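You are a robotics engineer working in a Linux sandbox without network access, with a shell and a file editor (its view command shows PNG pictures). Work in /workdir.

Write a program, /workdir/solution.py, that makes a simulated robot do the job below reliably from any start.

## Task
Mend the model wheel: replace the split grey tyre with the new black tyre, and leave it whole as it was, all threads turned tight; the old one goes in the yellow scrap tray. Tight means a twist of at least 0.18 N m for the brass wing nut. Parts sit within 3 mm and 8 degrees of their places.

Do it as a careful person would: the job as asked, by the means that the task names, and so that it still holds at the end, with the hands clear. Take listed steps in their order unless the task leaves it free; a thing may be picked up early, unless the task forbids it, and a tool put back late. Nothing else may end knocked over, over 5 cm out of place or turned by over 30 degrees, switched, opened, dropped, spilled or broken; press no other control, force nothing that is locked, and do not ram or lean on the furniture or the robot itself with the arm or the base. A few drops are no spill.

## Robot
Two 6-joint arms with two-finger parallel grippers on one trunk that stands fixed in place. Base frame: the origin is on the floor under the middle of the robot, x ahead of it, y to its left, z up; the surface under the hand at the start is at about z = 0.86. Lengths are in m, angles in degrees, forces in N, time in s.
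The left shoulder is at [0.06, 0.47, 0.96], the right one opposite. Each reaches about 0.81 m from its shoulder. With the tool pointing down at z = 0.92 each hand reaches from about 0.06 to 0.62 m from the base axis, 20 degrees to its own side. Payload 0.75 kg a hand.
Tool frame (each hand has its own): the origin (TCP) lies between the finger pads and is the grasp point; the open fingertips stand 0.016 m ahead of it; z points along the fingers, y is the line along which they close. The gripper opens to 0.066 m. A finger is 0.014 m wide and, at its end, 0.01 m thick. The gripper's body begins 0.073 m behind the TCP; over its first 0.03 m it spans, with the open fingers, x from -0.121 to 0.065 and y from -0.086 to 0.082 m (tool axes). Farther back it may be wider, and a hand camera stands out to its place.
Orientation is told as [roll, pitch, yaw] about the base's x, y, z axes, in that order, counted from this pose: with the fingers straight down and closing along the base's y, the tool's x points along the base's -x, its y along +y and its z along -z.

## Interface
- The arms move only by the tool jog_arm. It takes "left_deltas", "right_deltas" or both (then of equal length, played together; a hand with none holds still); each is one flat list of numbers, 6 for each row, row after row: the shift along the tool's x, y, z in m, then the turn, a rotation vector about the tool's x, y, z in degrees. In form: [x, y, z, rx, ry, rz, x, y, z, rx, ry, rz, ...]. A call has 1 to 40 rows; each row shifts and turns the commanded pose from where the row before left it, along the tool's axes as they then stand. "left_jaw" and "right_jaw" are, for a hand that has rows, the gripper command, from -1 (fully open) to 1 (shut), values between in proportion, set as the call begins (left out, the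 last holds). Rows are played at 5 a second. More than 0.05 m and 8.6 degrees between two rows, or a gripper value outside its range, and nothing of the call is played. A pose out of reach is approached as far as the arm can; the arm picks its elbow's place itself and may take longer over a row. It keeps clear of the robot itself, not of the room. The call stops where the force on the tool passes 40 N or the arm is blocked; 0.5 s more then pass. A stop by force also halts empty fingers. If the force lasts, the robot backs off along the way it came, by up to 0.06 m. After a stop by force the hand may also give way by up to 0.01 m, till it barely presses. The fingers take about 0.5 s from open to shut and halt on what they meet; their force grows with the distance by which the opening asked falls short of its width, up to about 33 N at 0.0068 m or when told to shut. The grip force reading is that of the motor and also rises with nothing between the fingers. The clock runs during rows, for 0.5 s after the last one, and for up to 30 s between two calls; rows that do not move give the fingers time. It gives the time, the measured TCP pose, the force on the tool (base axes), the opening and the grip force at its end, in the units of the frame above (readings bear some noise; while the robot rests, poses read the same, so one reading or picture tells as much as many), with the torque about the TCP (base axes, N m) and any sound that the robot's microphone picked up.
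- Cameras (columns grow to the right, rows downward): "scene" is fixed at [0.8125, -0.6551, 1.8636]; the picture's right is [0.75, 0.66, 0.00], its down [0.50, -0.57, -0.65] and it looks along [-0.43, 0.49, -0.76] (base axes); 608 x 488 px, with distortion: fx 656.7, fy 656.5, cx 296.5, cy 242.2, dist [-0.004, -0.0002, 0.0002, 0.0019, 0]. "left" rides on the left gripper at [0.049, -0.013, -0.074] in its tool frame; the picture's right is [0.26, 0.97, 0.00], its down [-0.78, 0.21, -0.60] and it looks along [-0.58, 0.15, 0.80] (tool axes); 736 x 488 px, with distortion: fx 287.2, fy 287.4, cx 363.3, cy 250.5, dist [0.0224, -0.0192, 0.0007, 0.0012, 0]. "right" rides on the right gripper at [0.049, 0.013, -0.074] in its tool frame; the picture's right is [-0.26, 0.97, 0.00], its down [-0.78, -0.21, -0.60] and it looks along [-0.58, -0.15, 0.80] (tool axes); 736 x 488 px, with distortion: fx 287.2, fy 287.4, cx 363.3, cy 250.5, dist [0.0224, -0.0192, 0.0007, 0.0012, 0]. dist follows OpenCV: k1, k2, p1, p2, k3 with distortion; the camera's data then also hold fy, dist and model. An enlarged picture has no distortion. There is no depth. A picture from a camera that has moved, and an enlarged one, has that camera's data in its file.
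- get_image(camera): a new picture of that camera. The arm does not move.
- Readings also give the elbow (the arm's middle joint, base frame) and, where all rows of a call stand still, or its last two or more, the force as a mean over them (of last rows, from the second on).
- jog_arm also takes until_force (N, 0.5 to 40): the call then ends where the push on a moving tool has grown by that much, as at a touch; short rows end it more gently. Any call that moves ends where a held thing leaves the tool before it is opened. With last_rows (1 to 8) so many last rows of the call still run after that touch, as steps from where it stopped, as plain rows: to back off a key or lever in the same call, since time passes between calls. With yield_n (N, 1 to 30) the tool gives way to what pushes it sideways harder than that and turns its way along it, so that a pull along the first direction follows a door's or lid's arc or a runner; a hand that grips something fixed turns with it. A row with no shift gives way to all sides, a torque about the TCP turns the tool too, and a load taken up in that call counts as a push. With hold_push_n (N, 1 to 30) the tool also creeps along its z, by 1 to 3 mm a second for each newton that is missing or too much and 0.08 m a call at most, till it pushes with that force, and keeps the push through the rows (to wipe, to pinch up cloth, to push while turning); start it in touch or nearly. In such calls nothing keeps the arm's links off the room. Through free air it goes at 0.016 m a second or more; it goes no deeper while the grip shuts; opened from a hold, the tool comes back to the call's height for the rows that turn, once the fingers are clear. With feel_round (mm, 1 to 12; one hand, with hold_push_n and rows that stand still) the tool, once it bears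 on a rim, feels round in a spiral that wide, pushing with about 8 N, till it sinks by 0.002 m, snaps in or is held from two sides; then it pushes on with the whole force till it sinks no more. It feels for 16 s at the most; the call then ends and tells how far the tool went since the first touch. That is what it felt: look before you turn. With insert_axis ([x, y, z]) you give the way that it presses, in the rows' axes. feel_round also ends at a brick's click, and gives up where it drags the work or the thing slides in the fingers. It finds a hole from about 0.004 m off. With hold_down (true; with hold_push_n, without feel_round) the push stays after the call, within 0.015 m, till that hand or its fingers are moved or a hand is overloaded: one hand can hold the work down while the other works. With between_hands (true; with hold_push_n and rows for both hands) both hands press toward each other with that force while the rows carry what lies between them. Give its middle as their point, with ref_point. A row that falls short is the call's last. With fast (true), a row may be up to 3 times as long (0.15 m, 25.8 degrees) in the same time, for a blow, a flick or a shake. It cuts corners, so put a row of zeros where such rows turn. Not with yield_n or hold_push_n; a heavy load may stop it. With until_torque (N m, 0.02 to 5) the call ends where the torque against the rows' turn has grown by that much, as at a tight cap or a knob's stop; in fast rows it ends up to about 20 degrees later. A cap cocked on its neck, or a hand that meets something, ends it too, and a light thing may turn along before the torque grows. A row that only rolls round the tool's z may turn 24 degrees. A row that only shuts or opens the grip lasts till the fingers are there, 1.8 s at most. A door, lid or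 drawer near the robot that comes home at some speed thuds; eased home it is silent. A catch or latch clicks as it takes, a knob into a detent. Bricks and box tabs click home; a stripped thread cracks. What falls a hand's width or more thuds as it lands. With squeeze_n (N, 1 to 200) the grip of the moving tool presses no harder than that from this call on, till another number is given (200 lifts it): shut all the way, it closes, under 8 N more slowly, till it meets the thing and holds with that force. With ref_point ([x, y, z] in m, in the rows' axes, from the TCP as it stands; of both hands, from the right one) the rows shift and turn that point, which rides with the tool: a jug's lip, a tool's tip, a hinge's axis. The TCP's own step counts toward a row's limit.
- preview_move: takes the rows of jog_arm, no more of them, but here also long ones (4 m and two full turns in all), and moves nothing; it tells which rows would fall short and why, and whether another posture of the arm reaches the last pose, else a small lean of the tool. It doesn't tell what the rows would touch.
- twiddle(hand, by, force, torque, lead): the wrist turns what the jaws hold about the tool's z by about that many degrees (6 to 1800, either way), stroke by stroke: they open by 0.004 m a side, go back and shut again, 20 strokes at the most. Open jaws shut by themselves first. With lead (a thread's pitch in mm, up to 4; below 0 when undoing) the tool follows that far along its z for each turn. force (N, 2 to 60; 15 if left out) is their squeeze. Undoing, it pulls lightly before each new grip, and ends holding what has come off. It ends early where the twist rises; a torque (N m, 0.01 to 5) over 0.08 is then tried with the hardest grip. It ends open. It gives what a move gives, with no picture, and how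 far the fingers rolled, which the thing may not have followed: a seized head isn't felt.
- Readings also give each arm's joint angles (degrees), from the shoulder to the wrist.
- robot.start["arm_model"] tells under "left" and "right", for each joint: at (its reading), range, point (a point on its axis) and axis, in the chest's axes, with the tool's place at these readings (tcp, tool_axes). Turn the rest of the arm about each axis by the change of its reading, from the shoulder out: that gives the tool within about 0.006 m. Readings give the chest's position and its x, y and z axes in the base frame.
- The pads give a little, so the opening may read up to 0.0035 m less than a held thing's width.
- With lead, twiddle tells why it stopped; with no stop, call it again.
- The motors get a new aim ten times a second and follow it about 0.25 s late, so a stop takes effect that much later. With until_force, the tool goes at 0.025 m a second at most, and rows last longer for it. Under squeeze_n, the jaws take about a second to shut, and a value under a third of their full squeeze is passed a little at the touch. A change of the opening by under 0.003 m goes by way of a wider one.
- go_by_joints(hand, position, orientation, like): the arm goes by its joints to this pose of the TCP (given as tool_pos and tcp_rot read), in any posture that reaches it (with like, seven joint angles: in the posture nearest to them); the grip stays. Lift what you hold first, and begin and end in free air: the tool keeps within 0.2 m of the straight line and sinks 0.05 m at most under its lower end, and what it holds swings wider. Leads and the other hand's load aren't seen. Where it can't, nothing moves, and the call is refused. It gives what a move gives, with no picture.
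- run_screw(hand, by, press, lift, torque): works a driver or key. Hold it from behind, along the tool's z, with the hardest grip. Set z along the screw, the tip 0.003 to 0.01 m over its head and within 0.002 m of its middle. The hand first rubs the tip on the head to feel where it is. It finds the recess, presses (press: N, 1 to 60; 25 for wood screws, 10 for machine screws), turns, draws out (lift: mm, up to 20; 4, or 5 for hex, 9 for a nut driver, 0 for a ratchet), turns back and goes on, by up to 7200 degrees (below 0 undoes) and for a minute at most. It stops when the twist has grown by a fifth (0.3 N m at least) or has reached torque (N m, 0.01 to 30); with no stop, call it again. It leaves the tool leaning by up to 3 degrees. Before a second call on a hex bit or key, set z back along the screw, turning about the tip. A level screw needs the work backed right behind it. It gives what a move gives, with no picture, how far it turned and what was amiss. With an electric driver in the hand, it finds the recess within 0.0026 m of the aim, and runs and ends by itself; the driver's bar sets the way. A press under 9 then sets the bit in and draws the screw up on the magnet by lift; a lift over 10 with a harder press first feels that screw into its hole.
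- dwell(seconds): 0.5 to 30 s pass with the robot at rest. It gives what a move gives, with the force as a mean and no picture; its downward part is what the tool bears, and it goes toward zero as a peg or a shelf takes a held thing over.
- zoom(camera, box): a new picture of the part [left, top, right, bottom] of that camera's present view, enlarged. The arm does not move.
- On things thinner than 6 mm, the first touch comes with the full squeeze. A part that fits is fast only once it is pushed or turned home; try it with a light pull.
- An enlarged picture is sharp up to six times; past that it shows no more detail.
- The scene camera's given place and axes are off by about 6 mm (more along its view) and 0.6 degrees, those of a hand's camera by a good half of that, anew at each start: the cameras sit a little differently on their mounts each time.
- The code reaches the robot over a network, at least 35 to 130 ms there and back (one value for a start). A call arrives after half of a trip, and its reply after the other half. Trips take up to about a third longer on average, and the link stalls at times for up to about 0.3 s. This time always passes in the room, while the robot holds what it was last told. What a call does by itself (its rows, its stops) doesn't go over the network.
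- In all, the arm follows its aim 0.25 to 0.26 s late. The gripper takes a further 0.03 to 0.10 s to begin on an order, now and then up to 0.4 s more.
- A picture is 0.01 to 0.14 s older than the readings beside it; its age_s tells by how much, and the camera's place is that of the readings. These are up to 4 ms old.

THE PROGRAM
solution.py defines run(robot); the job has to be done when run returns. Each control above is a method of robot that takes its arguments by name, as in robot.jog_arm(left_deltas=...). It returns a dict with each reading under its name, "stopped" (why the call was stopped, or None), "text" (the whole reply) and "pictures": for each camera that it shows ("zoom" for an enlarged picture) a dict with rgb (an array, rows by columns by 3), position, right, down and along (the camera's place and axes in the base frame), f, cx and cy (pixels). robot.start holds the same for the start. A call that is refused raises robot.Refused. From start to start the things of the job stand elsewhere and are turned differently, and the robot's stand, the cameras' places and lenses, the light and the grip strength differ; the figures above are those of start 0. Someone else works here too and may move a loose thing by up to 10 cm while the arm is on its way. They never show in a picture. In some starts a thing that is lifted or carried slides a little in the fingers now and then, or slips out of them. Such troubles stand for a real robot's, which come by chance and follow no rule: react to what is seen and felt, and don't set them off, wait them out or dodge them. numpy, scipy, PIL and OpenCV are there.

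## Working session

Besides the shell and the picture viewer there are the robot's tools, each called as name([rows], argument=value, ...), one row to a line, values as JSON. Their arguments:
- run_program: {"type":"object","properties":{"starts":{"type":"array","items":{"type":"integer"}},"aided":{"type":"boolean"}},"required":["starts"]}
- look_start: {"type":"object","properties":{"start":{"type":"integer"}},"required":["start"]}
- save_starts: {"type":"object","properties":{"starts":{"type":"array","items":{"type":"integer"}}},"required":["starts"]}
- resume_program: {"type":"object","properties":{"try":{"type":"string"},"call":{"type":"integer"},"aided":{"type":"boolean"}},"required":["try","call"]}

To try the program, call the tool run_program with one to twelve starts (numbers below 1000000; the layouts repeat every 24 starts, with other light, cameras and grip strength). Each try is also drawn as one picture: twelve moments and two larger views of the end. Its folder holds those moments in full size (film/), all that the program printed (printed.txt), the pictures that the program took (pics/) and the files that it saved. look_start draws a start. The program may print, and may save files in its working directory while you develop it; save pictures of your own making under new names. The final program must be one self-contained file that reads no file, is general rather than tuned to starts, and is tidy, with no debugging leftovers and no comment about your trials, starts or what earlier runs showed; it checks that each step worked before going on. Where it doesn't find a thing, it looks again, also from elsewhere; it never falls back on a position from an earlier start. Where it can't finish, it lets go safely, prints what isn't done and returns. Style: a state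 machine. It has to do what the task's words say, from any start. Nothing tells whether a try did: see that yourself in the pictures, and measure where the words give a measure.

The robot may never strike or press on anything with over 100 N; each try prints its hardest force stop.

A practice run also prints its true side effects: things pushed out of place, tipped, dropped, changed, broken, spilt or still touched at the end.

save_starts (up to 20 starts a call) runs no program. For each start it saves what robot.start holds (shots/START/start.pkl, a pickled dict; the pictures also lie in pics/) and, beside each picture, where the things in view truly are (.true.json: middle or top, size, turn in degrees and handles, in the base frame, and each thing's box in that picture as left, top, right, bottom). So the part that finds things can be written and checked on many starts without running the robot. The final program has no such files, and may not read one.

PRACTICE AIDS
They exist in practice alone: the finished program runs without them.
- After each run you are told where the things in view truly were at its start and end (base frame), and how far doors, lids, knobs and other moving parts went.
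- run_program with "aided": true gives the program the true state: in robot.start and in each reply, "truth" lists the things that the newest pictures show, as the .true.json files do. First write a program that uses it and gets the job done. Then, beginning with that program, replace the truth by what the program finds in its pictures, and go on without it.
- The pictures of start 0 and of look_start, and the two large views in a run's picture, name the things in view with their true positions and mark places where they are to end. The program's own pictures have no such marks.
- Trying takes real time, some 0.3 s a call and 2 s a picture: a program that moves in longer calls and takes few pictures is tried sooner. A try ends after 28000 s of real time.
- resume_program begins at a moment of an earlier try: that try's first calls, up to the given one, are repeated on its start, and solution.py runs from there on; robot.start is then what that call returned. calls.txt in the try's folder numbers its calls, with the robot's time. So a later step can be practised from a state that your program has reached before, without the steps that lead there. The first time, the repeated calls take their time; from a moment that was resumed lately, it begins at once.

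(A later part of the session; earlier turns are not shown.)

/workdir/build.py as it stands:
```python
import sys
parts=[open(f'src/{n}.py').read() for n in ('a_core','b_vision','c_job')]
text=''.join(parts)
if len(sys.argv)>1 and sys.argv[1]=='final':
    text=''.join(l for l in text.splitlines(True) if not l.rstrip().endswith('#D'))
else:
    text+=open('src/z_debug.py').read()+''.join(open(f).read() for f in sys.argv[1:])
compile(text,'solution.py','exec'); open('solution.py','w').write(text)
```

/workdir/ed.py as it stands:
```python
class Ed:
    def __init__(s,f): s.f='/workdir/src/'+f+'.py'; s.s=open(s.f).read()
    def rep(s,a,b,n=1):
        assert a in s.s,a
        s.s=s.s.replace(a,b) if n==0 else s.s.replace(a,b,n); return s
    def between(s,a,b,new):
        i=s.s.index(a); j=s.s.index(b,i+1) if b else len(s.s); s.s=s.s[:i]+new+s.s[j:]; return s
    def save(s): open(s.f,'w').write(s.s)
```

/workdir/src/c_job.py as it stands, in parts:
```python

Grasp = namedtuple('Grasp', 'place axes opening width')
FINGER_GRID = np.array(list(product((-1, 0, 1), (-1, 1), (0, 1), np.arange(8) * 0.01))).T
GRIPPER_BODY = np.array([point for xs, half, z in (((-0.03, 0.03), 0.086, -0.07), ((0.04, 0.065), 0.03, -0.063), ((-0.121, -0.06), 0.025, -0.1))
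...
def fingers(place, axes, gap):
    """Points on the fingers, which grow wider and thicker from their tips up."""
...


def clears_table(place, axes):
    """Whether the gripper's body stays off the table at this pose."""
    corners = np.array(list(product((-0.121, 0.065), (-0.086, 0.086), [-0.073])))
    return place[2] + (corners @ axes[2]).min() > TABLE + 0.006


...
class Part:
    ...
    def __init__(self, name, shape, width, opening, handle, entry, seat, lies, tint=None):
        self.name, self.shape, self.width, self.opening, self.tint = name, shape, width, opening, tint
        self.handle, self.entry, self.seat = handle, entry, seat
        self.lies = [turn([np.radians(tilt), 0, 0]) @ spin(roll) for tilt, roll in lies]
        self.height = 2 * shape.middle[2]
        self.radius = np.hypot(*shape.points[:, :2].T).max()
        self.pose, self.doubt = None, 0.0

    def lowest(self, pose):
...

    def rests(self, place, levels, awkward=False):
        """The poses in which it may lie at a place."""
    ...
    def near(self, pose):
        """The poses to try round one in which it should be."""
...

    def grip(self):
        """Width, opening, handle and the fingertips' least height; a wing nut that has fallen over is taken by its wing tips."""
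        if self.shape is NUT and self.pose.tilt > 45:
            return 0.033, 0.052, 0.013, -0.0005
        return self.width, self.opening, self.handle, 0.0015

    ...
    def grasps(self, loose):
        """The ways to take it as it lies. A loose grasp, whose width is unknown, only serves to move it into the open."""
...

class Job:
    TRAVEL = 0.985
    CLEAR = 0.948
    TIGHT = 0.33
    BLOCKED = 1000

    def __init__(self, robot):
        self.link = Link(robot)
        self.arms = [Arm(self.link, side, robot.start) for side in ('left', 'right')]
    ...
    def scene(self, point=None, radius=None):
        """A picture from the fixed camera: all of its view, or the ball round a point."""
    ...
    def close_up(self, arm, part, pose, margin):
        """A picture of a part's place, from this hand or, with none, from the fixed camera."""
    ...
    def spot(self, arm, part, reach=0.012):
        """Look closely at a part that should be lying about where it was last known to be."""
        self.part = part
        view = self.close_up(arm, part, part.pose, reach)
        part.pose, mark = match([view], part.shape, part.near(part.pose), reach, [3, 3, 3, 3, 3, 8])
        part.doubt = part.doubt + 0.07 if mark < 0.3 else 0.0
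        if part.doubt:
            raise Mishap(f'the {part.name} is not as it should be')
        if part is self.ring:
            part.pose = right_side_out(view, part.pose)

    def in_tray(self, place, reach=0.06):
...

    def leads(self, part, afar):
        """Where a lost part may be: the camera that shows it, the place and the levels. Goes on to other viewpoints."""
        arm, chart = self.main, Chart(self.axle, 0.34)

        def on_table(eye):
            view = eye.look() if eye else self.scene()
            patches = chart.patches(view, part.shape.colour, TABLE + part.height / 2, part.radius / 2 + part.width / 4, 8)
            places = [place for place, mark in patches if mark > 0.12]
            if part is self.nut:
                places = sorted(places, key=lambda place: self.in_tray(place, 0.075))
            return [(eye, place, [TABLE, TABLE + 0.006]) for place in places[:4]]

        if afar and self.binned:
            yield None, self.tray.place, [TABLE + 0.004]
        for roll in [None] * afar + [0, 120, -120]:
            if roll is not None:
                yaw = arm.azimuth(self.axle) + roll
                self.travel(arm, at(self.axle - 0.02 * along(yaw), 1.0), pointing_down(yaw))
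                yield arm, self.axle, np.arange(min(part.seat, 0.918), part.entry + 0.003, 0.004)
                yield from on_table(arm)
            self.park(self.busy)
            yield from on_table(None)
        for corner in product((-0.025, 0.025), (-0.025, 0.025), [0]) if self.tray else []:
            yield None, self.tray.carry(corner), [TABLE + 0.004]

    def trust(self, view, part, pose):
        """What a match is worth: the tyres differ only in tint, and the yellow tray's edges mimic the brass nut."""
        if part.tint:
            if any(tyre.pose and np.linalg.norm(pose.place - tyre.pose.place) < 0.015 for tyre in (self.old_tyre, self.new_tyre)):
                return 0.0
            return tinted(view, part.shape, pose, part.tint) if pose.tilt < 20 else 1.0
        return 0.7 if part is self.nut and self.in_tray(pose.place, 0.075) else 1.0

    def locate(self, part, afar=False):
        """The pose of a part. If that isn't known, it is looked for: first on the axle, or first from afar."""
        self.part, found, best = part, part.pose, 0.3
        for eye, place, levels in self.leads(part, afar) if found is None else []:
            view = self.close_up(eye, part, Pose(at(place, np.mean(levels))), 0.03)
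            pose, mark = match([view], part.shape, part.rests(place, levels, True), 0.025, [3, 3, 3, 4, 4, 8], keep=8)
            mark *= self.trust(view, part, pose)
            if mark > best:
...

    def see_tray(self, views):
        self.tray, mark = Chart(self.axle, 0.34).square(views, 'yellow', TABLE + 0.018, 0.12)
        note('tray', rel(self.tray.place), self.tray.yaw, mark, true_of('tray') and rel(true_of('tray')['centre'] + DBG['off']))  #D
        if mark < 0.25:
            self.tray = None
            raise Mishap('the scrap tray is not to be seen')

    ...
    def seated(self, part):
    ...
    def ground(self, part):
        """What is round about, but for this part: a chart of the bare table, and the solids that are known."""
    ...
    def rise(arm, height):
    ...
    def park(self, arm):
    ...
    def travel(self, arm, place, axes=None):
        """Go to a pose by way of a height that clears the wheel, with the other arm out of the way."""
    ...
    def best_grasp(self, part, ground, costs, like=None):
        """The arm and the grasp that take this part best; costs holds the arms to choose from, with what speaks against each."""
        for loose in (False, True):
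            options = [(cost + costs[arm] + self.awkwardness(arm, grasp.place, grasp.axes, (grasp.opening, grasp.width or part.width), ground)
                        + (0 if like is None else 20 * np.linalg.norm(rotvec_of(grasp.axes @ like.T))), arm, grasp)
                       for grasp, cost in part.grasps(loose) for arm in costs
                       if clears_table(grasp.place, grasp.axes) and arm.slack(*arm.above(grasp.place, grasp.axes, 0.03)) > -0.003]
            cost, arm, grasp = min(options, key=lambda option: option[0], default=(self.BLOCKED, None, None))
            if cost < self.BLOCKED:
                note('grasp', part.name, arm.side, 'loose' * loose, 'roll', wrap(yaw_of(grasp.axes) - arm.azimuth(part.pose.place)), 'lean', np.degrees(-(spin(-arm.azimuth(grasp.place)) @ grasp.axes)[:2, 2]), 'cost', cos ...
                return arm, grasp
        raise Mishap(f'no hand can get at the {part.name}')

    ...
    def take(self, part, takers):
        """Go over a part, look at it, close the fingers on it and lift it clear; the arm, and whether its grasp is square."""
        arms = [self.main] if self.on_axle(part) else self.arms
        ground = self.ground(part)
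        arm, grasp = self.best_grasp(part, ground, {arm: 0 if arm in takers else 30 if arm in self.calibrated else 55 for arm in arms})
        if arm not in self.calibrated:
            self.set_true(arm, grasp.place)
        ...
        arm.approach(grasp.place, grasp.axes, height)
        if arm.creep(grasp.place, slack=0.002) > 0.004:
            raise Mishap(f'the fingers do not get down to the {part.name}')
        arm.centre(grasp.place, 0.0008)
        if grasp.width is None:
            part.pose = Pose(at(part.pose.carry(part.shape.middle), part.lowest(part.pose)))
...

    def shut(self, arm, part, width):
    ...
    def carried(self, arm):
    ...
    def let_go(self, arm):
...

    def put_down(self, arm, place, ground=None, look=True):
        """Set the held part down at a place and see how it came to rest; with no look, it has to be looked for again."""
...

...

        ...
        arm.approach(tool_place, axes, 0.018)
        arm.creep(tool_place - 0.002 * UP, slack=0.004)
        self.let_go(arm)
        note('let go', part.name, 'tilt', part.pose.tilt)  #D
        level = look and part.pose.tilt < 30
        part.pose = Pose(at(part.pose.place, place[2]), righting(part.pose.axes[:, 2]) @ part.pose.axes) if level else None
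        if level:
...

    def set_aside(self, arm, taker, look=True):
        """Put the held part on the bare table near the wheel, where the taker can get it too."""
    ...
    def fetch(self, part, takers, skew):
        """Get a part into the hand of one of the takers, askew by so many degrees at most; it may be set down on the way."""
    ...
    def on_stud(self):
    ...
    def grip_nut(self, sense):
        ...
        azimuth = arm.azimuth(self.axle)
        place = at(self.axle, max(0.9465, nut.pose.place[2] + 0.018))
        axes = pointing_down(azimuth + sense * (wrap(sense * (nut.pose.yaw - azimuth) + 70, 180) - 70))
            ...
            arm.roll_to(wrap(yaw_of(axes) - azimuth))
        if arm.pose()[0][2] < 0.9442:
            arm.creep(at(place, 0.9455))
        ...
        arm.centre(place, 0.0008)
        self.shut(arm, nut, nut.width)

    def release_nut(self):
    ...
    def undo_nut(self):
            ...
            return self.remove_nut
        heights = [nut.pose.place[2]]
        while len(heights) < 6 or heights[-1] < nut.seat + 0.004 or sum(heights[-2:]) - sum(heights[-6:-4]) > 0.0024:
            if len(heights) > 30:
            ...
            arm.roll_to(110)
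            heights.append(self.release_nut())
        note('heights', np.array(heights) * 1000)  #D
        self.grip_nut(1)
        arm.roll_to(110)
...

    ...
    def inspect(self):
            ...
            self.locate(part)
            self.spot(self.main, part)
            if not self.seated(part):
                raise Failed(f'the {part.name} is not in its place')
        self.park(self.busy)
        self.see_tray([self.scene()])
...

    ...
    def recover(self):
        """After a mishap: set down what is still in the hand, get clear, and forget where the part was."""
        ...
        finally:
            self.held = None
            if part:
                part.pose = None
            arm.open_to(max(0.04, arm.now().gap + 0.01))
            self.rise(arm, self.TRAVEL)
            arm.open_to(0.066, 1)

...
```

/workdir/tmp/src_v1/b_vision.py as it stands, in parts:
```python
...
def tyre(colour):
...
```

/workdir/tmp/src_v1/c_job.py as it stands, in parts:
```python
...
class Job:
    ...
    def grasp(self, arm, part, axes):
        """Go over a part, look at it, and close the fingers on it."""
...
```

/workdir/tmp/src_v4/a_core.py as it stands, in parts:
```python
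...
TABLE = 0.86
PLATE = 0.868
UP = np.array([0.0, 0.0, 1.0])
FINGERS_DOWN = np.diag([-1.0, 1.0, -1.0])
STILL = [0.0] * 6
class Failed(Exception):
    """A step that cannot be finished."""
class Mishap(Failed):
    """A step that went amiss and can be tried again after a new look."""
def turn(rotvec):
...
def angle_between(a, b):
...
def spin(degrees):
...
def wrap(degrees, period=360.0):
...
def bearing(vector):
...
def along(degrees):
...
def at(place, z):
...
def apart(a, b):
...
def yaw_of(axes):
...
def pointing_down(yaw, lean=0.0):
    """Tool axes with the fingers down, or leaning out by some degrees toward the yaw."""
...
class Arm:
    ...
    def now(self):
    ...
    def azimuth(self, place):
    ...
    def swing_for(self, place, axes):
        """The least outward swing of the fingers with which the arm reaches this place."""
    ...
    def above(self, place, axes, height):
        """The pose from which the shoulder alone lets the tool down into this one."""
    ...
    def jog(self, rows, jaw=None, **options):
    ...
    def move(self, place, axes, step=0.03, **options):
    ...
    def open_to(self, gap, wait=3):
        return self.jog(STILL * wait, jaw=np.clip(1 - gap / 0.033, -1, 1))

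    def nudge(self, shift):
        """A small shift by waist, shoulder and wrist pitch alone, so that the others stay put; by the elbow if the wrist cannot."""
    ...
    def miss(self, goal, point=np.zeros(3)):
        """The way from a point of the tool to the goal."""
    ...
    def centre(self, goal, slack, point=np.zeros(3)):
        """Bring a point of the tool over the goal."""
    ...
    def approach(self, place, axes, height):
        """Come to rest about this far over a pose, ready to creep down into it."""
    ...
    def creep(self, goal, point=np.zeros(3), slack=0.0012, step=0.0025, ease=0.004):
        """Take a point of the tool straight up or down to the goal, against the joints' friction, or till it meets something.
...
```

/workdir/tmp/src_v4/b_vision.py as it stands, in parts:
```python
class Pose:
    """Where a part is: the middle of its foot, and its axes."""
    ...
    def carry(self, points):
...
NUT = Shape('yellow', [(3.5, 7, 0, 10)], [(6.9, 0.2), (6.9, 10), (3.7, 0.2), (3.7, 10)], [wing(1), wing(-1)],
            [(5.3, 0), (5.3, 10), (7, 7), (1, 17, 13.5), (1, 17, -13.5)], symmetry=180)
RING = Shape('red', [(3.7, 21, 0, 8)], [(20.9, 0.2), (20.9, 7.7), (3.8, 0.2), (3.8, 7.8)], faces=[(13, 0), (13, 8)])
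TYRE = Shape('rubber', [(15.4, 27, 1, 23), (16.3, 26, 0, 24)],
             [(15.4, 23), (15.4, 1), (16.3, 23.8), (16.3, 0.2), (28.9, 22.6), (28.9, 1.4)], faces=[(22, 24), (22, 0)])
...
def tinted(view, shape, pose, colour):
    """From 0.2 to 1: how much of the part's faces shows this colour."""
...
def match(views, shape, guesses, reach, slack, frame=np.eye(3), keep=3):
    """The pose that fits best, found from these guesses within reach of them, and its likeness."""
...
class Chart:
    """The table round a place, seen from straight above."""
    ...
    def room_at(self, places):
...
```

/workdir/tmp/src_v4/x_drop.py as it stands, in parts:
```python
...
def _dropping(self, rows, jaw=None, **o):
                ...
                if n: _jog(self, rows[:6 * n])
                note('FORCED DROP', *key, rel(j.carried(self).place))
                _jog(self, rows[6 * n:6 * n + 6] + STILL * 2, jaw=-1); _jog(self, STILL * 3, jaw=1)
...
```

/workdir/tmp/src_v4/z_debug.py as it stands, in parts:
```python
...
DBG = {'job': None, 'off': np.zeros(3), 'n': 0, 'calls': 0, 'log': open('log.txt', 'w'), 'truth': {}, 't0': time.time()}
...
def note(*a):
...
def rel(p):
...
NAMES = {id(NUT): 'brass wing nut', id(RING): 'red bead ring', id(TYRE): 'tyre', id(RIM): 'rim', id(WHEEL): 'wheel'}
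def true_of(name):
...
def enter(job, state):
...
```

```bash
cd /workdir && cat > src/x_right.py <<'E'


def run(robot):
    job = Job(robot); DBG['job'] = job
    rng = np.random.default_rng(int(abs(robot.start['left_tool_pos'][0] * 1e7 + robot.start['right_tool_pos'][1] * 1e5)) + SEED)
    def attempt(f, n=4):
        for k in range(n):
            try:
                if k: job.recover()
                return f()
            except (Mishap, robot.Refused) as m:
                note('MISHAP', m)
        raise Failed('gave up')
    state = job.find_wheel
    while state != job.remove_ring:
        enter(job, state); state = attempt(state)
    nut, arm = job.nut, job.main
    home = at(job.axle + 0.115 * along(-90 * np.sign(job.tray.place[1] - job.axle[1]) * 1.15), TABLE)
    if job.ground(nut)[0].room_at(home) < 0.045: home = at(nut.pose.place, TABLE)
    def look(place):
        job.part = nut
        job.travel(arm, at(place - 0.012 * along(arm.azimuth(place)), 0.94))
        view = job.close_up(arm, nut, Pose(at(place, TABLE)), 0.035)
        pose, mark = match([view], NUT, nut.rests(place, [TABLE], True), 0.035, [3, 3, 3, 4, 4, 8], keep=8)
        nut.pose = pose if mark > 0.36 else None
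        return job.locate(nut)
    def topple():
        a, square = job.take(nut, [arm])
        p = at(home, 0.905)
        job.travel(arm, p, pointing_down(arm.azimuth(p) + rng.uniform(-90, 90)) @ turn(np.radians([rng.choice([-1, 1]) * 25, 35, 0])))
        try: arm.open_to(0.066, 4)
        except Mishap: pass
        job.held = None; job.rise(arm, 0.94)
    def plan(lean, side):
        pose = nut.pose
        wings = pose.axes[:, 0] * np.sign(-pose.axes[2, 0])       # toward the low wing
        yaw = min((bearing(wings) + s for s in (90, -90)), key=lambda y: abs(wrap(y - arm.azimuth(pose.place))))
        foot = -at(pose.axes[:, 2], 0.0); foot /= np.linalg.norm(foot)
        axes = turn(np.cross(-UP, foot) * np.radians(lean)) @ pointing_down(yaw)
        axes = turn(np.cross(UP, at(wings, 0.0)) * np.radians(side)) @ axes
        middle = pose.carry(0.0135 * UP)
        place = at(middle, nut.lowest(pose)) - 0.016 * axes[:, 2] + min(lean, 15) / 15 * 0.003 * foot
        place += UP * (nut.lowest(pose) - fingers(place, axes, 0.04)[:, 2].min())
        return place, axes
    def trial(lean, side, squeeze):
        arm.open_to(0.046, 1)
        place, axes = plan(lean, side)
        job.travel(arm, *arm.above(place, axes, 0.035))
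        job.spot(arm, nut, 0.012)
        place, axes = plan(lean, side)
        arm.approach(place, axes, 0.025)
        arm.creep(place + 0.003 * UP, slack=0.0015, ease=0)
        short = arm.creep(place - 0.008 * UP, slack=0.0015, step=0.002, ease=0)
        if PRESS[0]: arm.nudge(PRESS[0] * UP)
        off = (spin(-yaw_of(axes)) @ arm.miss(place)) * 1000
        arm.jog(STILL * 8, jaw=1, squeeze_n=squeeze)
        gap = arm.now().gap
        arm.jog(STILL * 2, squeeze_n=200)
        gap2 = arm.now().gap
        job.rise(arm, 0.915)
        arm.look(); t = true_of('brass wing nut')
        print(f'lean {lean} side {side} sq {squeeze} miss {off} gaps {gap * 1000:.1f} {gap2 * 1000:.1f} {arm.now().gap * 1000:.1f} tilt {t and t["tilt"]}')
        if arm.now().gap > 0.002:
            job.travel(arm, at(home, 0.915), pointing_down(arm.azimuth(home) + rng.uniform(-180, 180)))
            arm.creep(at(home, 0.881), slack=0.005, step=0.004)
        arm.open_to(0.05, 4); job.rise(arm, 0.93)
    done = 0
    for k in range(3 * N):
        try:
            pose = look(arm.pose()[0] if k else nut.pose.place)
            if not 60 < pose.tilt < 120 or apart(pose.place, home) > 0.03: topple()
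            else:
                trial(*VARIANTS[(done + SEED) % len(VARIANTS)]); done += 1
        except (Mishap, robot.Refused) as m:
            note('MISHAP', m); print(' mishap', str(m)[:60])
            job.held = None; arm.jog(STILL * 3, jaw=-1, squeeze_n=200); job.rise(arm, 0.96)
            if 'found' in str(m) or 'no hand' in str(m): break
        if done >= N: break
SEED, N, PRESS = 0, 12, [0.0]
VARIANTS = [(0, 4, 6), (12, 4, 6), (0, 4, 200), (12, 4, 200)]
E
PYTHONPATH=. python3 - <<'E'
from ed import Ed
e=Ed('a_core')
e.rep("sense, pending, waits = np.sign(miss[2]), 0.0, 0","sense, pushed, pending, waits = np.sign(miss[2]), 0.0, 0.0, 0")
e.rep("            pending = 0.0 if (before[2] - miss[2]) * sense > 0.0007 else pending + stride\n","            pushed, pending = pushed + stride, 0.0 if (before[2] - miss[2]) * sense > 0.0007 else pending + stride\n")
e.rep("""        if ease:
            self.nudge(-UP * sense * (min(pending, 0.008) + ease))""","""        if ease and pushed:
            self.nudge(-UP * sense * min(pushed, min(pending, 0.008) + ease))""")
e.save()
E
python3 build.py src/x_right.py
```

```text
(no output)
```

run_program(starts=[0,4], aided=true)

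```text
start 0: the program ran to its end; ended at 1917 s after 1533 calls; force stops 0; side effects: none; picture: runs/035_start0/film.png
truly, at the start (base frame, m): new black tyre middle [0.509, -0.176, 0.872], turned 136.0 degrees; red bead ring middle [0.4, -0.17, 0.922], turned -90.0 degrees; brass wing nut middle [0.4, -0.17, 0.935], turned -90.0 degrees; split grey tyre middle [0.4, -0.17, 0.906], turned -90.0 degrees; yellow scrap tray top [0.395, 0.01, 0.864], turned -81.0 degrees; yellow scrap tray middle [0.395, 0.01, 0.872], turned -81.0 degrees; failed grey print with shifted layers middle [0.556, -0.269, 0.867], turned 164.0 degrees; right catch of the spare battery middle [0.597, -0.15, 0.919], slid to -0.0 (shut 0.0, open 0.003); battery charger plug middle [0.65, 0.048, 0.96], turned 0.0 degrees; spare drill battery middle [0.63, -0.15, 0.918], turned 0.0 degrees; battery charger middle [0.63, -0.17, 0.884], turned 0.0 degrees; battery charger cord middle [0.625, -0.01, 0.874]; left catch of the spare battery middle [0.664, -0.15, 0.919], slid to -0.0 (shut 0.0, open 0.003); wooden backing block middle [0.65, -0.39, 0.879], turned 94.0 degrees
truly, at the end (base frame, m): new black tyre middle [0.509, -0.176, 0.872], turned 136.0 degrees; red bead ring middle [0.4, -0.171, 0.922], turned -54.0 degrees; brass wing nut middle [0.368, -0.283, 0.867], turned 97.0 degrees; split grey tyre middle [0.4, -0.17, 0.906], turned -54.0 degrees; yellow scrap tray top [0.395, 0.01, 0.864], turned -81.0 degrees; failed grey print with shifted layers middle [0.556, -0.269, 0.867], turned 164.0 degrees; right catch of the spare battery middle [0.597, -0.15, 0.919], slid to -0.0 (shut 0.0, open 0.003); battery charger middle [0.63, -0.17, 0.884], turned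 0.0 degrees; spare drill battery middle [0.63, -0.15, 0.918], turned 0.0 degrees; yellow scrap tray middle [0.395, 0.01, 0.872], turned -81.0 degrees; wooden backing block middle [0.65, -0.39, 0.879], turned 94.0 degrees; left catch of the spare battery middle [0.664, -0.15, 0.919], slid to -0.0 (shut 0.0, open 0.003); battery charger cord middle [0.625, -0.01, 0.874]; battery charger plug middle [0.65, 0.048, 0.96], turned 0.0 degrees; failed green print with shifted layers middle [0.765, -0.108, 0.864], turned 90.0 degrees; sanding block middle [0.8, -0.22, 0.875], turned 170.0 degrees
truly, parts that move: right catch of the spare battery slides from 0 (shut) to 3 (open) mm: -0 at the start, -0 to -0 on the way, -0 at the end; left catch of the spare battery slides from 0 (shut) to 3 (open) mm: -0 at the start, -0 to -0 on the way, -0 at the end
lean 0 side 4 sq 6 miss [-0.1  0.6 -3.1] gaps 32.7 32.0 32.0 tilt 92
lean 12 side 4 sq 6 miss [-0.3 -0.3 -0.9] gaps 33.1 31.9 31.9 tilt 91
lean 0 side 4 sq 200 miss [-0.1  0.9 -1.9] gaps 32.5 32.5 32.5 tilt 91
lean 12 side 4 sq 200 miss [-0.1  0.7 -1.6] gaps 32.1 32.1 32.1 tilt 90
lean 0 side 4 sq 6 miss [-0.1  0.7 -3.2] gaps 33.0 31.9 31.8 tilt 90
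lean 12 side 4 sq 6 miss [-0.6 -0.3 -2.6] gaps 31.0 9.5 9.4 tilt 89
lean 0 side 4 sq 200 miss [ 0.4  0.1 -1.8] gaps 32.6 32.6 32.4 tilt 91
lean 12 side 4 sq 200 miss [-0.8 -0.4 -3.9] gaps 32.1 32.1 32.1 tilt 91
lean 0 side 4 sq 6 miss [ 0.6  0.  -1.2] gaps 32.2 31.8 31.8 tilt 89
 mishap stopped in row 4 (right hand): the held thing left the tool;
 mishap stopped in row 2 (right hand): the held thing left the tool;
 mishap the wing nut is not as it should be
 mishap stopped in row 2 (right hand): the held thing left the tool;
lean 12 side 4 sq 6 miss [-0.6 -0.  -3.2] gaps 33.1 31.6 31.5 tilt 89
 mishap stopped in row 1 (right hand): the held thing left the tool;
 mishap stopped in row 3 (right hand): the held thing left the tool;
lean 12 side 4 sq 6 miss [ 0.   0.4 -2.5] gaps 33.1 31.2 31.2 tilt 88
lean 0 side 4 sq 200 miss [-0.6 -0.  -3. ] gaps 32.1 32.1 32.1 tilt 90
lean 12 side 4 sq 200 miss [ 0.4  0.5 -1.9] gaps 32.1 32.1 32.4 tilt 90

start 4: the program ran to its end; ended at 1733 s after 1245 calls; force stops 0; side effects: none; picture: runs/035_start4/film.png
truly, at the start (base frame, m): new black tyre middle [0.332, -0.074, 0.872], turned 77.0 degrees; red bead ring middle [0.4, -0.07, 0.922], turned -90.0 degrees; brass wing nut middle [0.4, -0.07, 0.935], turned -90.0 degrees; split grey tyre middle [0.4, -0.07, 0.906], turned -90.0 degrees; yellow scrap tray top [0.403, 0.079, 0.864], turned -65.0 degrees; yellow scrap tray middle [0.403, 0.079, 0.872], turned -65.0 degrees; failed grey print with shifted layers middle [0.556, -0.169, 0.867], turned 164.0 degrees; right catch of the spare battery middle [0.596, -0.05, 0.919], slid to -0.0 (shut 0.0, open 0.003); battery charger plug middle [0.65, 0.148, 0.96], turned 0.0 degrees; battery charger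 cord middle [0.625, 0.09, 0.874]; spare drill battery middle [0.63, -0.05, 0.918], turned 0.0 degrees; battery charger middle [0.63, -0.07, 0.884], turned 0.0 degrees
truly, at the end (base frame, m): new black tyre middle [0.332, -0.074, 0.872], turned 77.0 degrees; red bead ring middle [0.4, -0.07, 0.922], turned -57.0 degrees; brass wing nut middle [0.365, -0.18, 0.867], turned -123.0 degrees; split grey tyre middle [0.4, -0.07, 0.906], turned -57.0 degrees; yellow scrap tray top [0.403, 0.079, 0.864], turned -65.0 degrees; silver wheel rim middle [0.4, -0.07, 0.911], turned -57.0 degrees; failed grey print with shifted layers middle [0.556, -0.169, 0.867], turned 164.0 degrees; yellow scrap tray middle [0.403, 0.079, 0.872], turned -65.0 degrees; battery charger middle [0.63, -0.07, 0.884], turned 0.0 degrees; spare drill battery middle [0.63, -0.05, 0.918], turned 0.0 degrees; wooden backing block middle [0.65, -0.29, 0.879], turned 94.0 degrees; battery charger cord middle [0.625, 0.09, 0.874]; white USB test lamp middle [0.597, -0.519, 0.864], turned 105.0 degrees; battery charger plug middle [0.65, 0.148, 0.96], turned 0.0 degrees; failed green print with shifted layers middle [0.765, -0.008, 0.864], turned 90.0 degrees; sanding block middle [0.8, -0.12, 0.875], turned 170.0 degrees
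truly, parts that move: right catch of the spare battery slides from 0 (shut) to 3 (open) mm: -0 at the start, -0 to -0 on the way, -0 at the end
lean 0 side 4 sq 6 miss [-0.2 -0.9 -0.9] gaps 32.6 32.0 32.0 tilt 89
lean 12 side 4 sq 6 miss [ 0.5  0.6 -2.1] gaps 39.4 32.7 32.4 tilt 90
lean 0 side 4 sq 200 miss [ 0.9 -0.4 -2.3] gaps 32.2 32.2 32.2 tilt 88
lean 12 side 4 sq 200 miss [-0.   0.7 -2.9] gaps 32.5 32.5 32.5 tilt 92
lean 0 side 4 sq 6 miss [ 0.3  0.1 -2. ] gaps 32.5 31.9 31.9 tilt 91
lean 12 side 4 sq 6 miss [-0.6 -0.4 -2.7] gaps 38.5 32.5 32.1 tilt 90
lean 0 side 4 sq 200 miss [ 0.7  0.5 -2.8] gaps 32.2 32.2 32.3 tilt 91
lean 12 side 4 sq 200 miss [ 0.5 -0.4 -2.3] gaps 32.5 32.5 32.1 tilt 88
lean 0 side 4 sq 6 miss [-0.   0.1 -0.4] gaps 32.9 31.7 31.7 tilt 90
lean 12 side 4 sq 6 miss [-0.8 -1.1 -2. ] gaps 36.0 32.3 32.5 tilt 91
lean 0 side 4 sq 200 miss [-0.5  1.2 -2.8] gaps 32.2 32.2 32.2 tilt 89
 mishap stopped in row 1 (right hand): the held thing left the tool;
lean 12 side 4 sq 200 miss [-0.8  0.3 -1.9] gaps 32.4 32.4 32.0 tilt 90
```

```bash
cd /workdir && grep -B3 "MISHAP stopped" runs/035_start0/log.txt | cut -c1-190 | grep -v "^--"; grep -B3 "MISHAP stopped" runs/035_start4/log.txt | cut -c1-190
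```

```text
#770   trial/creep/nudge r p=[ -29.5 -115.1  878.6] lean=[ 9.1 -3.3] roll=1 aim=[-0.3  0.7 -1.7] gap=45.8 F=[-4.  -0.3  5.7] Tz=-0.02  
#771   trial/creep/nudge r p=[ -29.3 -115.   878.5] lean=[ 9.1 -3.2] roll=0 aim=[-0.8  1.1 -3.6] gap=45.8 F=[-6.4 -0.6 10.2] Tz=-0.07  
#772   _run_module_as_main/_run_code/trial r p=[ -23.8 -123.6  877.9] lean=[ 9.2 -2.7] roll=1 aim=[0. 0. 0.] gap=21.3 F=[ 0.8 -0.4 -0.5] Tz=-0.01 stopped in row 4 (right hand): the held thin
#772 MISHAP stopped in row 4 (right hand): the held thing left the tool; the commanded pose is now the measured one
#813   trial/creep/nudge r p=[ -35.1 -136.2  879.7] lean=[  2.5 -11.7] roll=-50 aim=[-0.8 -3.5 -6.7] gap=45.8 F=[-2.2 -1.4  8. ] Tz=0.01  
#814   _run_module_as_main/_run_code/trial r p=[ -36.3 -141.6  878.5] lean=[  3.6 -11.4] roll=-51 aim=[ 2.7  0.8 -5.5] gap=32.4 F=[-8.1 -1.6 12.8] Tz=-0.07  
#815   _run_module_as_main/_run_code/trial r p=[ -36.1 -143.7  877.2] lean=[  3.8 -11.3] roll=-50 aim=[0. 0. 0.] gap=0.1 F=[-0.6 -0.1  5.7] Tz=-0.02 stopped in row 2 (right hand): the held t
#815 MISHAP stopped in row 2 (right hand): the held thing left the tool; the commanded pose is now the measured one
#880   take/creep/nudge r p=[ -64.7 -120.7  877.7] lean=[25.3 -5.5] roll=-12 aim=[-1.1  0.   0.6] gap=51.9 F=[0.2 0.8 1.8] Tz=0.05  
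#881   take/shut/open_to r p=[ -64.7 -120.5  878. ] lean=[25.3 -5.7] roll=-12 aim=[-1.3 -0.1  0.3] gap=31.2 F=[0.8 0.5 5.4] Tz=-0.03  
#882   lift/rise/move r foot=[ -82.1 -126.6  872.7] lean=[ 56.2 -10.9] roll=-12 aim=[0. 0. 0.] gap=0.0 F=[0.4 0.  2.2] Tz=0.0 stopped in row 2 (right hand): the held thing left the tool; the
#882 MISHAP stopped in row 2 (right hand): the held thing left the tool; the commanded pose is now the measured one
#1007   trial/creep/nudge r p=[ -27.5 -111.9  888.5] lean=[3.8 0. ] roll=53 aim=[2.1 0.4 1.4] gap=31.5 F=[ 1.2 -0.3  1.9] Tz=0.0  
#1008   trial/creep/nudge r p=[ -28.  -112.5  882.8] lean=[4.6 0. ] roll=53 aim=[2.8 0.7 3.1] gap=31.5 F=[-2.4 -0.4  0.1] Tz=-0.03  
#1009   trial/creep/nudge r p=[ -28.3 -112.8  878.6] lean=[5.1 0.1] roll=53 aim=[0. 0. 0.] gap=12.3 F=[ 1.6 -0.6 -1.5] Tz=0.01 stopped in row 1 (right hand): the held thing left the tool; th
#1009 MISHAP stopped in row 1 (right hand): the held thing left the tool; the commanded pose is now the measured one
#1048   _run_module_as_main/_run_code/trial r p=[ -37.3 -111.9  877.4] lean=[  2.1 -11.9] roll=-87 aim=[-4.7  2.1 -6.1] gap=32.6 F=[ 1.3 -1.3  7.9] Tz=-0.08  
#1049   _run_module_as_main/_run_code/trial r p=[ -37.4 -111.9  877.4] lean=[  2.1 -11.9] roll=-87 aim=[-4.6  2.  -6.1] gap=31.5 F=[ 1.1 -1.5  8.6] Tz=-0.07  
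#1050   trial/rise/move r p=[ -41.9 -113.2  889.1] lean=[  4.  -12.1] roll=-87 aim=[0. 0. 0.] gap=0.2 F=[1.5 0.2 2.2] Tz=0.07 stopped in row 3 (right hand): the held thing left the tool; the
#1050 MISHAP stopped in row 3 (right hand): the held thing left the tool; the commanded pose is now the measured one
#1182   _run_module_as_main/_run_code/trial r p=[ -26.9 -114.7  880.7] lean=[ -7.3 -10.9] roll=75 aim=[ 1.   1.5 -4.9] gap=31.8 F=[-8.  -0.5 10.1] Tz=-0.01  
#1183   trial/rise/move r p=[ -30.2 -115.3  903.4] lean=[ -5.9 -11.3] roll=75 aim=[ 3.6  0.6 10.9] gap=33.8 F=[ 0.1  0.1 -3.8] Tz=-0.06  
#1184   trial/rise/move r p=[ -29.5 -114.8  919.6] lean=[ -6.3 -11.3] roll=76 aim=[0. 0. 0.] gap=0.1 F=[ 3.2 -0.8  0.7] Tz=0.03 stopped in row 1 (right hand): the held thing left the tool; t
#1184 MISHAP stopped in row 1 (right hand): the held thing left the tool; the commanded pose is now the measured one
```

```bash
cd /workdir && PYTHONPATH=. python3 - <<'E'
from ed import Ed
e=Ed('a_core')
e.rep("return self.jog(STILL * wait, jaw=np.clip(1 - gap / 0.033, -1, 1))","return self.jog(STILL * wait, jaw=np.clip(1 - gap / 0.033, -1, 1), squeeze_n=200)")
e.save()
e=Ed('c_job')
e.rep("Grasp = namedtuple('Grasp', 'place axes opening width')","Grasp = namedtuple('Grasp', 'place axes opening width on_table', defaults=[False])")
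e.rep("        self.pose, self.doubt = None, 0.0\n","        self.pose, self.last_place, self.doubt = None, None, 0.0\n")
e.between("    def grip(self):","class Job:",'''    def square_grasps(self):
        """The ways to close the fingers on its handle, each with the angle at which it would then sit askew."""
        pose = self.pose
        if self.shape is NUT and 45 < pose.tilt < 150:
            yield from self.wing_tip_grasps()
            return
        if self.shape is NUT:
            yaws = pose.yaw + np.array([0, 180])
        else:
            yaws = bearing(pose.axes[:, 2]) + np.array([0, 180]) if 8 < pose.tilt < 172 else range(0, 360, 15)
        handle = pose.carry(UP * (self.handle if pose.tilt < 90 else self.height - self.handle))
        for yaw, lean in product(yaws, LEANS):
            axes = pointing_down(yaw, lean)
            place = over_floor(handle - 0.010 * axes[:, 2], axes, max(TABLE, self.lowest(pose)) + 0.0015)
            yield Grasp(place, axes, self.opening, self.width), angle_between(pose.axes[:, 2], -axes[:, 2]) + 0.2 * abs(lean)

    def wing_tip_grasps(self):
        """A wing nut on its side is taken by its wing tips, with the finger at the lower wing sliding on the table."""
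        pose = self.pose
        wings = pose.axes[:, 0]
        for yaw in pose.yaw + np.array([-90, 90]):
            axes = turn(0.2 * wings[2] * np.cross(wings, UP)) @ pointing_down(yaw)
            place = over_floor(at(pose.carry(0.0135 * UP), TABLE), axes, max(TABLE, self.lowest(pose)))
            yield Grasp(place, axes, 0.046, 0.033, True), 30 * (axes[:, 0] @ pose.axes[:, 2] > 0)

    def loose_grasps(self):
        """Any ways to close the fingers on it; they only serve to move it into the open."""
        middle, points = self.pose.carry(self.shape.middle), self.pose.carry(self.shape.points)
        low, high = max(TABLE, points[:, 2].min()), points[:, 2].max()
        for yaw, lean, floor in product(range(0, 360, 15), LEANS, [low] + [PLATE] * bool(low < PLATE < high - 0.004)):
            axes = pointing_down(yaw, lean)
            span = 2 * np.abs((points - middle) @ axes[:, 1]).max()
            if span < 0.061:
                place = over_floor(middle - 0.010 * axes[:, 2], axes, floor + 0.0015)
                yield Grasp(place, axes, min(0.066, span + 0.012), None), 0.3 * abs(lean) + 2000 * (floor - low)


''')
e.rep("def clears_table(place, axes):",'''def over_floor(place, axes, floor):
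    """This place of the tool, raised as far as it takes to keep the fingertips over a level."""
    return place + UP * max(0.0, floor - fingers(place, axes, 0.0)[:, 2].min())


def clears_table(place, axes):''')
e.rep("FINGER_GRID = ","LEANS = range(-28, 41, 4)\nFINGER_GRID = ")
e.rep("        for loose in (False, True):\n            options","        for grasps in (part.square_grasps, part.loose_grasps):\n            options")
e.rep("for grasp, cost in part.grasps(loose) for arm","for grasp, cost in grasps() for arm")
e.rep("'loose' * loose","grasps.__name__")
e.rep('''        if arm.creep(grasp.place, slack=0.002) > 0.004:
            raise Mishap(f'the fingers do not get down to the {part.name}')
        arm.centre(grasp.place, 0.0008)
''','''        if arm.creep(grasp.place + 0.003 * UP * grasp.on_table, slack=0.002) > 0.004:
            raise Mishap(f'the fingers do not get down to the {part.name}')
        arm.centre(grasp.place, 0.0008)
        if grasp.on_table:
            arm.creep(grasp.place - 0.008 * UP, slack=0.0015, step=0.002, ease=0)
''')
# looking
e.between("        part.pose, mark = match([view], part.shape, part.near(part.pose)","        part.doubt = part.doubt",'''        pose, mark = match([view], part.shape, part.near(part.pose), reach, [3, 3, 3, 3, 3, 8])
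        if mark < 0.35:
            other = self.search(view, part, part.pose.carry(part.shape.middle), [max(TABLE, part.lowest(part.pose))])
            pose, mark = other if other[1] > 0.4 else (pose, mark)
        part.pose = pose
''')
e.between("    def leads(self, part, afar):","    def see_tray",'''    def leads(self, part, afar):
        """Where a lost part may be: the camera that shows it, the place and the levels. Goes on to other viewpoints."""
        chart, floors = Chart(self.axle, 0.34), [TABLE, TABLE + 0.006]

        def patches(eye):
            if eye is None:
                self.park(self.busy)
            view = eye.look() if eye else self.scene()
            marked = chart.patches(view, part.shape.colour, TABLE + part.height / 2, part.radius / 2 + part.width / 4, 8)
            places = [place for place, mark in marked if mark > 0.12]
            return sorted(places, key=lambda place: part is self.nut and self.in_tray(place, 0.075))[:4]

        def from_above(place):
            arm = min(self.calibrated or self.arms, key=lambda arm: apart(place, arm.shoulder))
            place_of_hand = at(place - 0.02 * along(arm.azimuth(place)), 1.02)
            if arm.swing_for(place_of_hand, FINGERS_DOWN) < 30:
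                self.travel(arm, place_of_hand)
                yield arm, place, floors

        def from_over_the_axle(roll):
            yaw = self.main.azimuth(self.axle) + roll
            self.travel(self.main, at(self.axle - 0.02 * along(yaw), 1.0), pointing_down(yaw))
            yield self.main, self.axle, np.arange(min(part.seat, 0.918), part.entry + 0.003, 0.004)
            yield from ((self.main, place, floors) for place in patches(self.main))

        if afar:
            yield from [(None, self.tray.place, [TABLE + 0.004])] if self.binned else []
            yield from ((None, place, floors) for place in patches(None))
        elif part.last_place is not None and apart(part.last_place, self.axle) > 0.04:
            yield from from_above(part.last_place)
        yield from from_over_the_axle(0)
        places = patches(None)
        yield from ((None, place, floors) for place in places)
        for place in places:
            yield from from_above(place)
        for roll in (120, -120):
            yield from from_over_the_axle(roll)
        for corner in product((-0.025, 0.025), (-0.025, 0.025), [0]) if self.tray else []:
            yield from from_above(self.tray.carry(corner))

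    def trust(self, view, part, pose):
        """What a match is worth: the tyres differ only in tint, and the yellow tray's edges mimic the brass nut."""
        if part.tint:
            others = [tyre.pose for tyre in (self.old_tyre, self.new_tyre) if tyre is not part and tyre.pose]
            if any(np.linalg.norm(pose.place - other.place) < 0.015 for other in others):
                return 0.0
            return tinted(view, part.shape, pose, part.tint) if pose.tilt < 20 else 1.0
        return 0.7 if part is self.nut and self.in_tray(pose.place, 0.075) else 1.0

    def search(self, view, part, place, levels):
        """The likeliest pose of a part that lies in any way near a place, and its mark."""
        pose, mark = match([view], part.shape, part.rests(place, levels, True), 0.025, [3, 3, 3, 4, 4, 8], keep=8)
        return pose, mark * self.trust(view, part, pose)

    def locate(self, part, afar=False):
        """The pose of a part. If that isn't known, it is looked for: first where it last was, or first from afar."""
        self.part, found, best = part, part.pose, 0.3
        for eye, place, levels in self.leads(part, afar) if found is None else []:
            pose, mark = self.search(self.close_up(eye, part, Pose(at(place, np.mean(levels))), 0.03), part, place, levels)
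            if mark > best:
                sink = 0.0 if eye else part.lowest(pose) - TABLE - 0.004 * self.in_tray(pose.place)
                found, best = Pose(pose.place - sink * UP, pose.axes), mark
            if best > 0.38 + part.doubt:
                break
        if found is None:
            raise Mishap(f'the {part.name} is not to be found')
        part.pose = found
        return found

''')
# put down
e.rep('''        arm.creep(tool_place - 0.002 * UP, slack=0.004)
        self.let_go(arm)
        note('let go', part.name, 'tilt', part.pose.tilt)  #D
        level = look and part.pose.tilt < 30
''','''        askew = look and self.carried(arm).tilt > 30
        if askew:
            self.roll_upright(arm, tool_place)
        else:
            arm.creep(tool_place - 0.002 * UP, slack=0.004)
        self.let_go(arm)
        note('let go', part.name, 'tilt', part.pose.tilt)  #D
        level, part.last_place = look and not askew, place
''')
e.rep('''    def put_down(self, arm''','''    def roll_upright(self, arm, tool_place):
        """Press the held part on the table and draw the hand along, so that it rolls toward upright in the slackened fingers."""
        arm.creep(tool_place - 0.008 * UP, slack=0.004, step=0.002, ease=0)
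        arm.jog(STILL * 3, jaw=1, squeeze_n=7)
        pose, (place, axes) = self.carried(arm), arm.pose()
        way = -along(bearing(pose.axes[:, 2]))
        arm.move(place + 0.55 * self.part.radius * way, axes, step=0.003)
        place, axes = arm.pose()
        arm.move(place + 0.45 * self.part.radius * way - 0.002 * UP, axes, step=0.003)

    def put_down(self, arm''')
# nut grip
e.rep("place = at(self.axle, max(0.9465, nut.pose.place[2] + 0.018))","place = at(self.axle, max(0.9467, nut.pose.place[2] + 0.018))")
e.between("        if arm.pose()[0][2] < 0.9442:","        self.shut(arm, nut, nut.width)",'''        for tries in range(4):
            height = arm.pose()[0][2]
            if not 0.9448 < height < place[2] + 0.002:
                arm.creep(at(place, np.clip(height, 0.9465, place[2] + 0.001)), step=0.002)
            elif tries:
                break
            arm.centre(place, 0.0008)
''')
e.rep('''        heights = [nut.pose.place[2]]
        while len(heights) < 7 or heights[-1] < heights[-7] - 0.001:''','''        heights = []
        while len(heights) < 8 or sum(heights[-2:]) < sum(heights[-8:-6]) - 0.002:''')
e.rep('''        self.release_nut()
        self.tight = np.mean(twists[-2:]) >= self.TIGHT
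''','''        self.tight = self.release_nut() < self.nut.seat + 0.0025 and np.mean(twists[-2:]) >= self.TIGHT
''')
e.rep('''            self.spot(self.main, part)
            if not self.seated(part):
                raise Failed(f'the {part.name} is not in its place')
''','''            self.spot(self.main, part)
        if not (self.on_stud() and self.seated(self.ring)):
            raise Failed('the wheel is not whole')
''')
e.rep('''            self.held = None
            if part:
                part.pose = None
''','''            if part:
                known = self.carried(arm) if self.held else part.pose
                part.pose, part.last_place = None, known.place if known else part.last_place
            self.held = None
''')
e.save()
E
cat > src/x_juggle.py <<'E'


def run(robot):
    job = Job(robot); DBG['job'] = job
    rng = np.random.default_rng(int(abs(robot.start['left_tool_pos'][0] * 1e7 + robot.start['right_tool_pos'][1] * 1e5)) + SEED)
    def attempt(f, n=5):
        for k in range(n):
            try:
                if k: job.recover()
                return f()
            except (Mishap, robot.Refused) as m:
                note('MISHAP', m); print('  mishap', DBG['calls'], str(m)[:60])
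        raise Failed('gave up')
    def until(state, goal):
        while state != goal:
            enter(job, state); state = attempt(state)
    def truth(part): return true_of(NAMES[id(part.shape)] if part.shape is not TYRE else part.name)
    def drop(arm, part, flip):
        p = at(HOME[0], 0.93 if part is job.nut else 0.925)
        lean = [rng.choice([-1, 1]) * rng.uniform(15, 30), rng.uniform(25, 40), 0]
        job.travel(arm, p, pointing_down(arm.azimuth(p) + rng.uniform(-60, 60)) @ turn(np.radians(lean))); note('FORCED DROP', part.name, rel(p))
        if flip:
            job.held = job.held * Pose(2 * part.shape.middle, np.diag([1.0, -1.0, -1.0]))
            job.travel(arm, p)
        try: arm.open_to(0.066, 4)
        except Mishap: pass
        job.recover()
        job.scene(); t = truth(part)
        print(part.name, 'call', DBG['calls'], 'lies', t and (rel(np.array(t['centre']) + DBG['off']), t['tilt']))
    def juggle(part, skew, n):
        HOME[0] = part.pose.place
        for k in range(n + 1):
            enter(job, job.fetch); c = DBG['calls']
            arm = attempt(lambda: job.fetch(part, [job.main], skew))
            t = truth(part)
            print('  in hand after', DBG['calls'] - c, 'calls, tilt', t and t['tilt'])
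            if k < n: drop(arm, part, False)
        attempt(lambda: job.set_aside(arm, arm))
    try:
        until(job.find_wheel, job.remove_ring)
        try: juggle(job.nut, 6, NUTS)
        except Failed as e: print('FAILED', e); job.recover()
        until(job.remove_ring, job.scrap_tyre)
        for k in range(RINGS):
            TURNED[0] = not TURNED[0]
            job.ring.pose = None; c = DBG['calls']; enter(job, job.fetch)
            arm = attempt(lambda: job.fetch(job.ring, [job.main], 14)); t = truth(job.ring)
            print('ring in hand after', DBG['calls'] - c, 'calls, tilt', t and t['tilt'], 'wanted', 180 * TURNED[0])
            job.put_down(arm, at(job.carried(arm).place, TABLE), None, False)
    except Exception as e:
        note(traceback.format_exc()); print('FAILED', e)
_right = right_side_out
FLIP = Pose(2 * RING.middle, np.diag([1.0, -1.0, -1.0]))
def right_side_out(view, pose):
    pose = _right(view, pose)
    return pose * FLIP if TURNED[0] else pose
SEED, NUTS, RINGS, HOME, TURNED = 0, 5, 4, [None], [False]
E
python3 build.py src/x_juggle.py && python3 -c "import solution"
```

```text
(no output)
```

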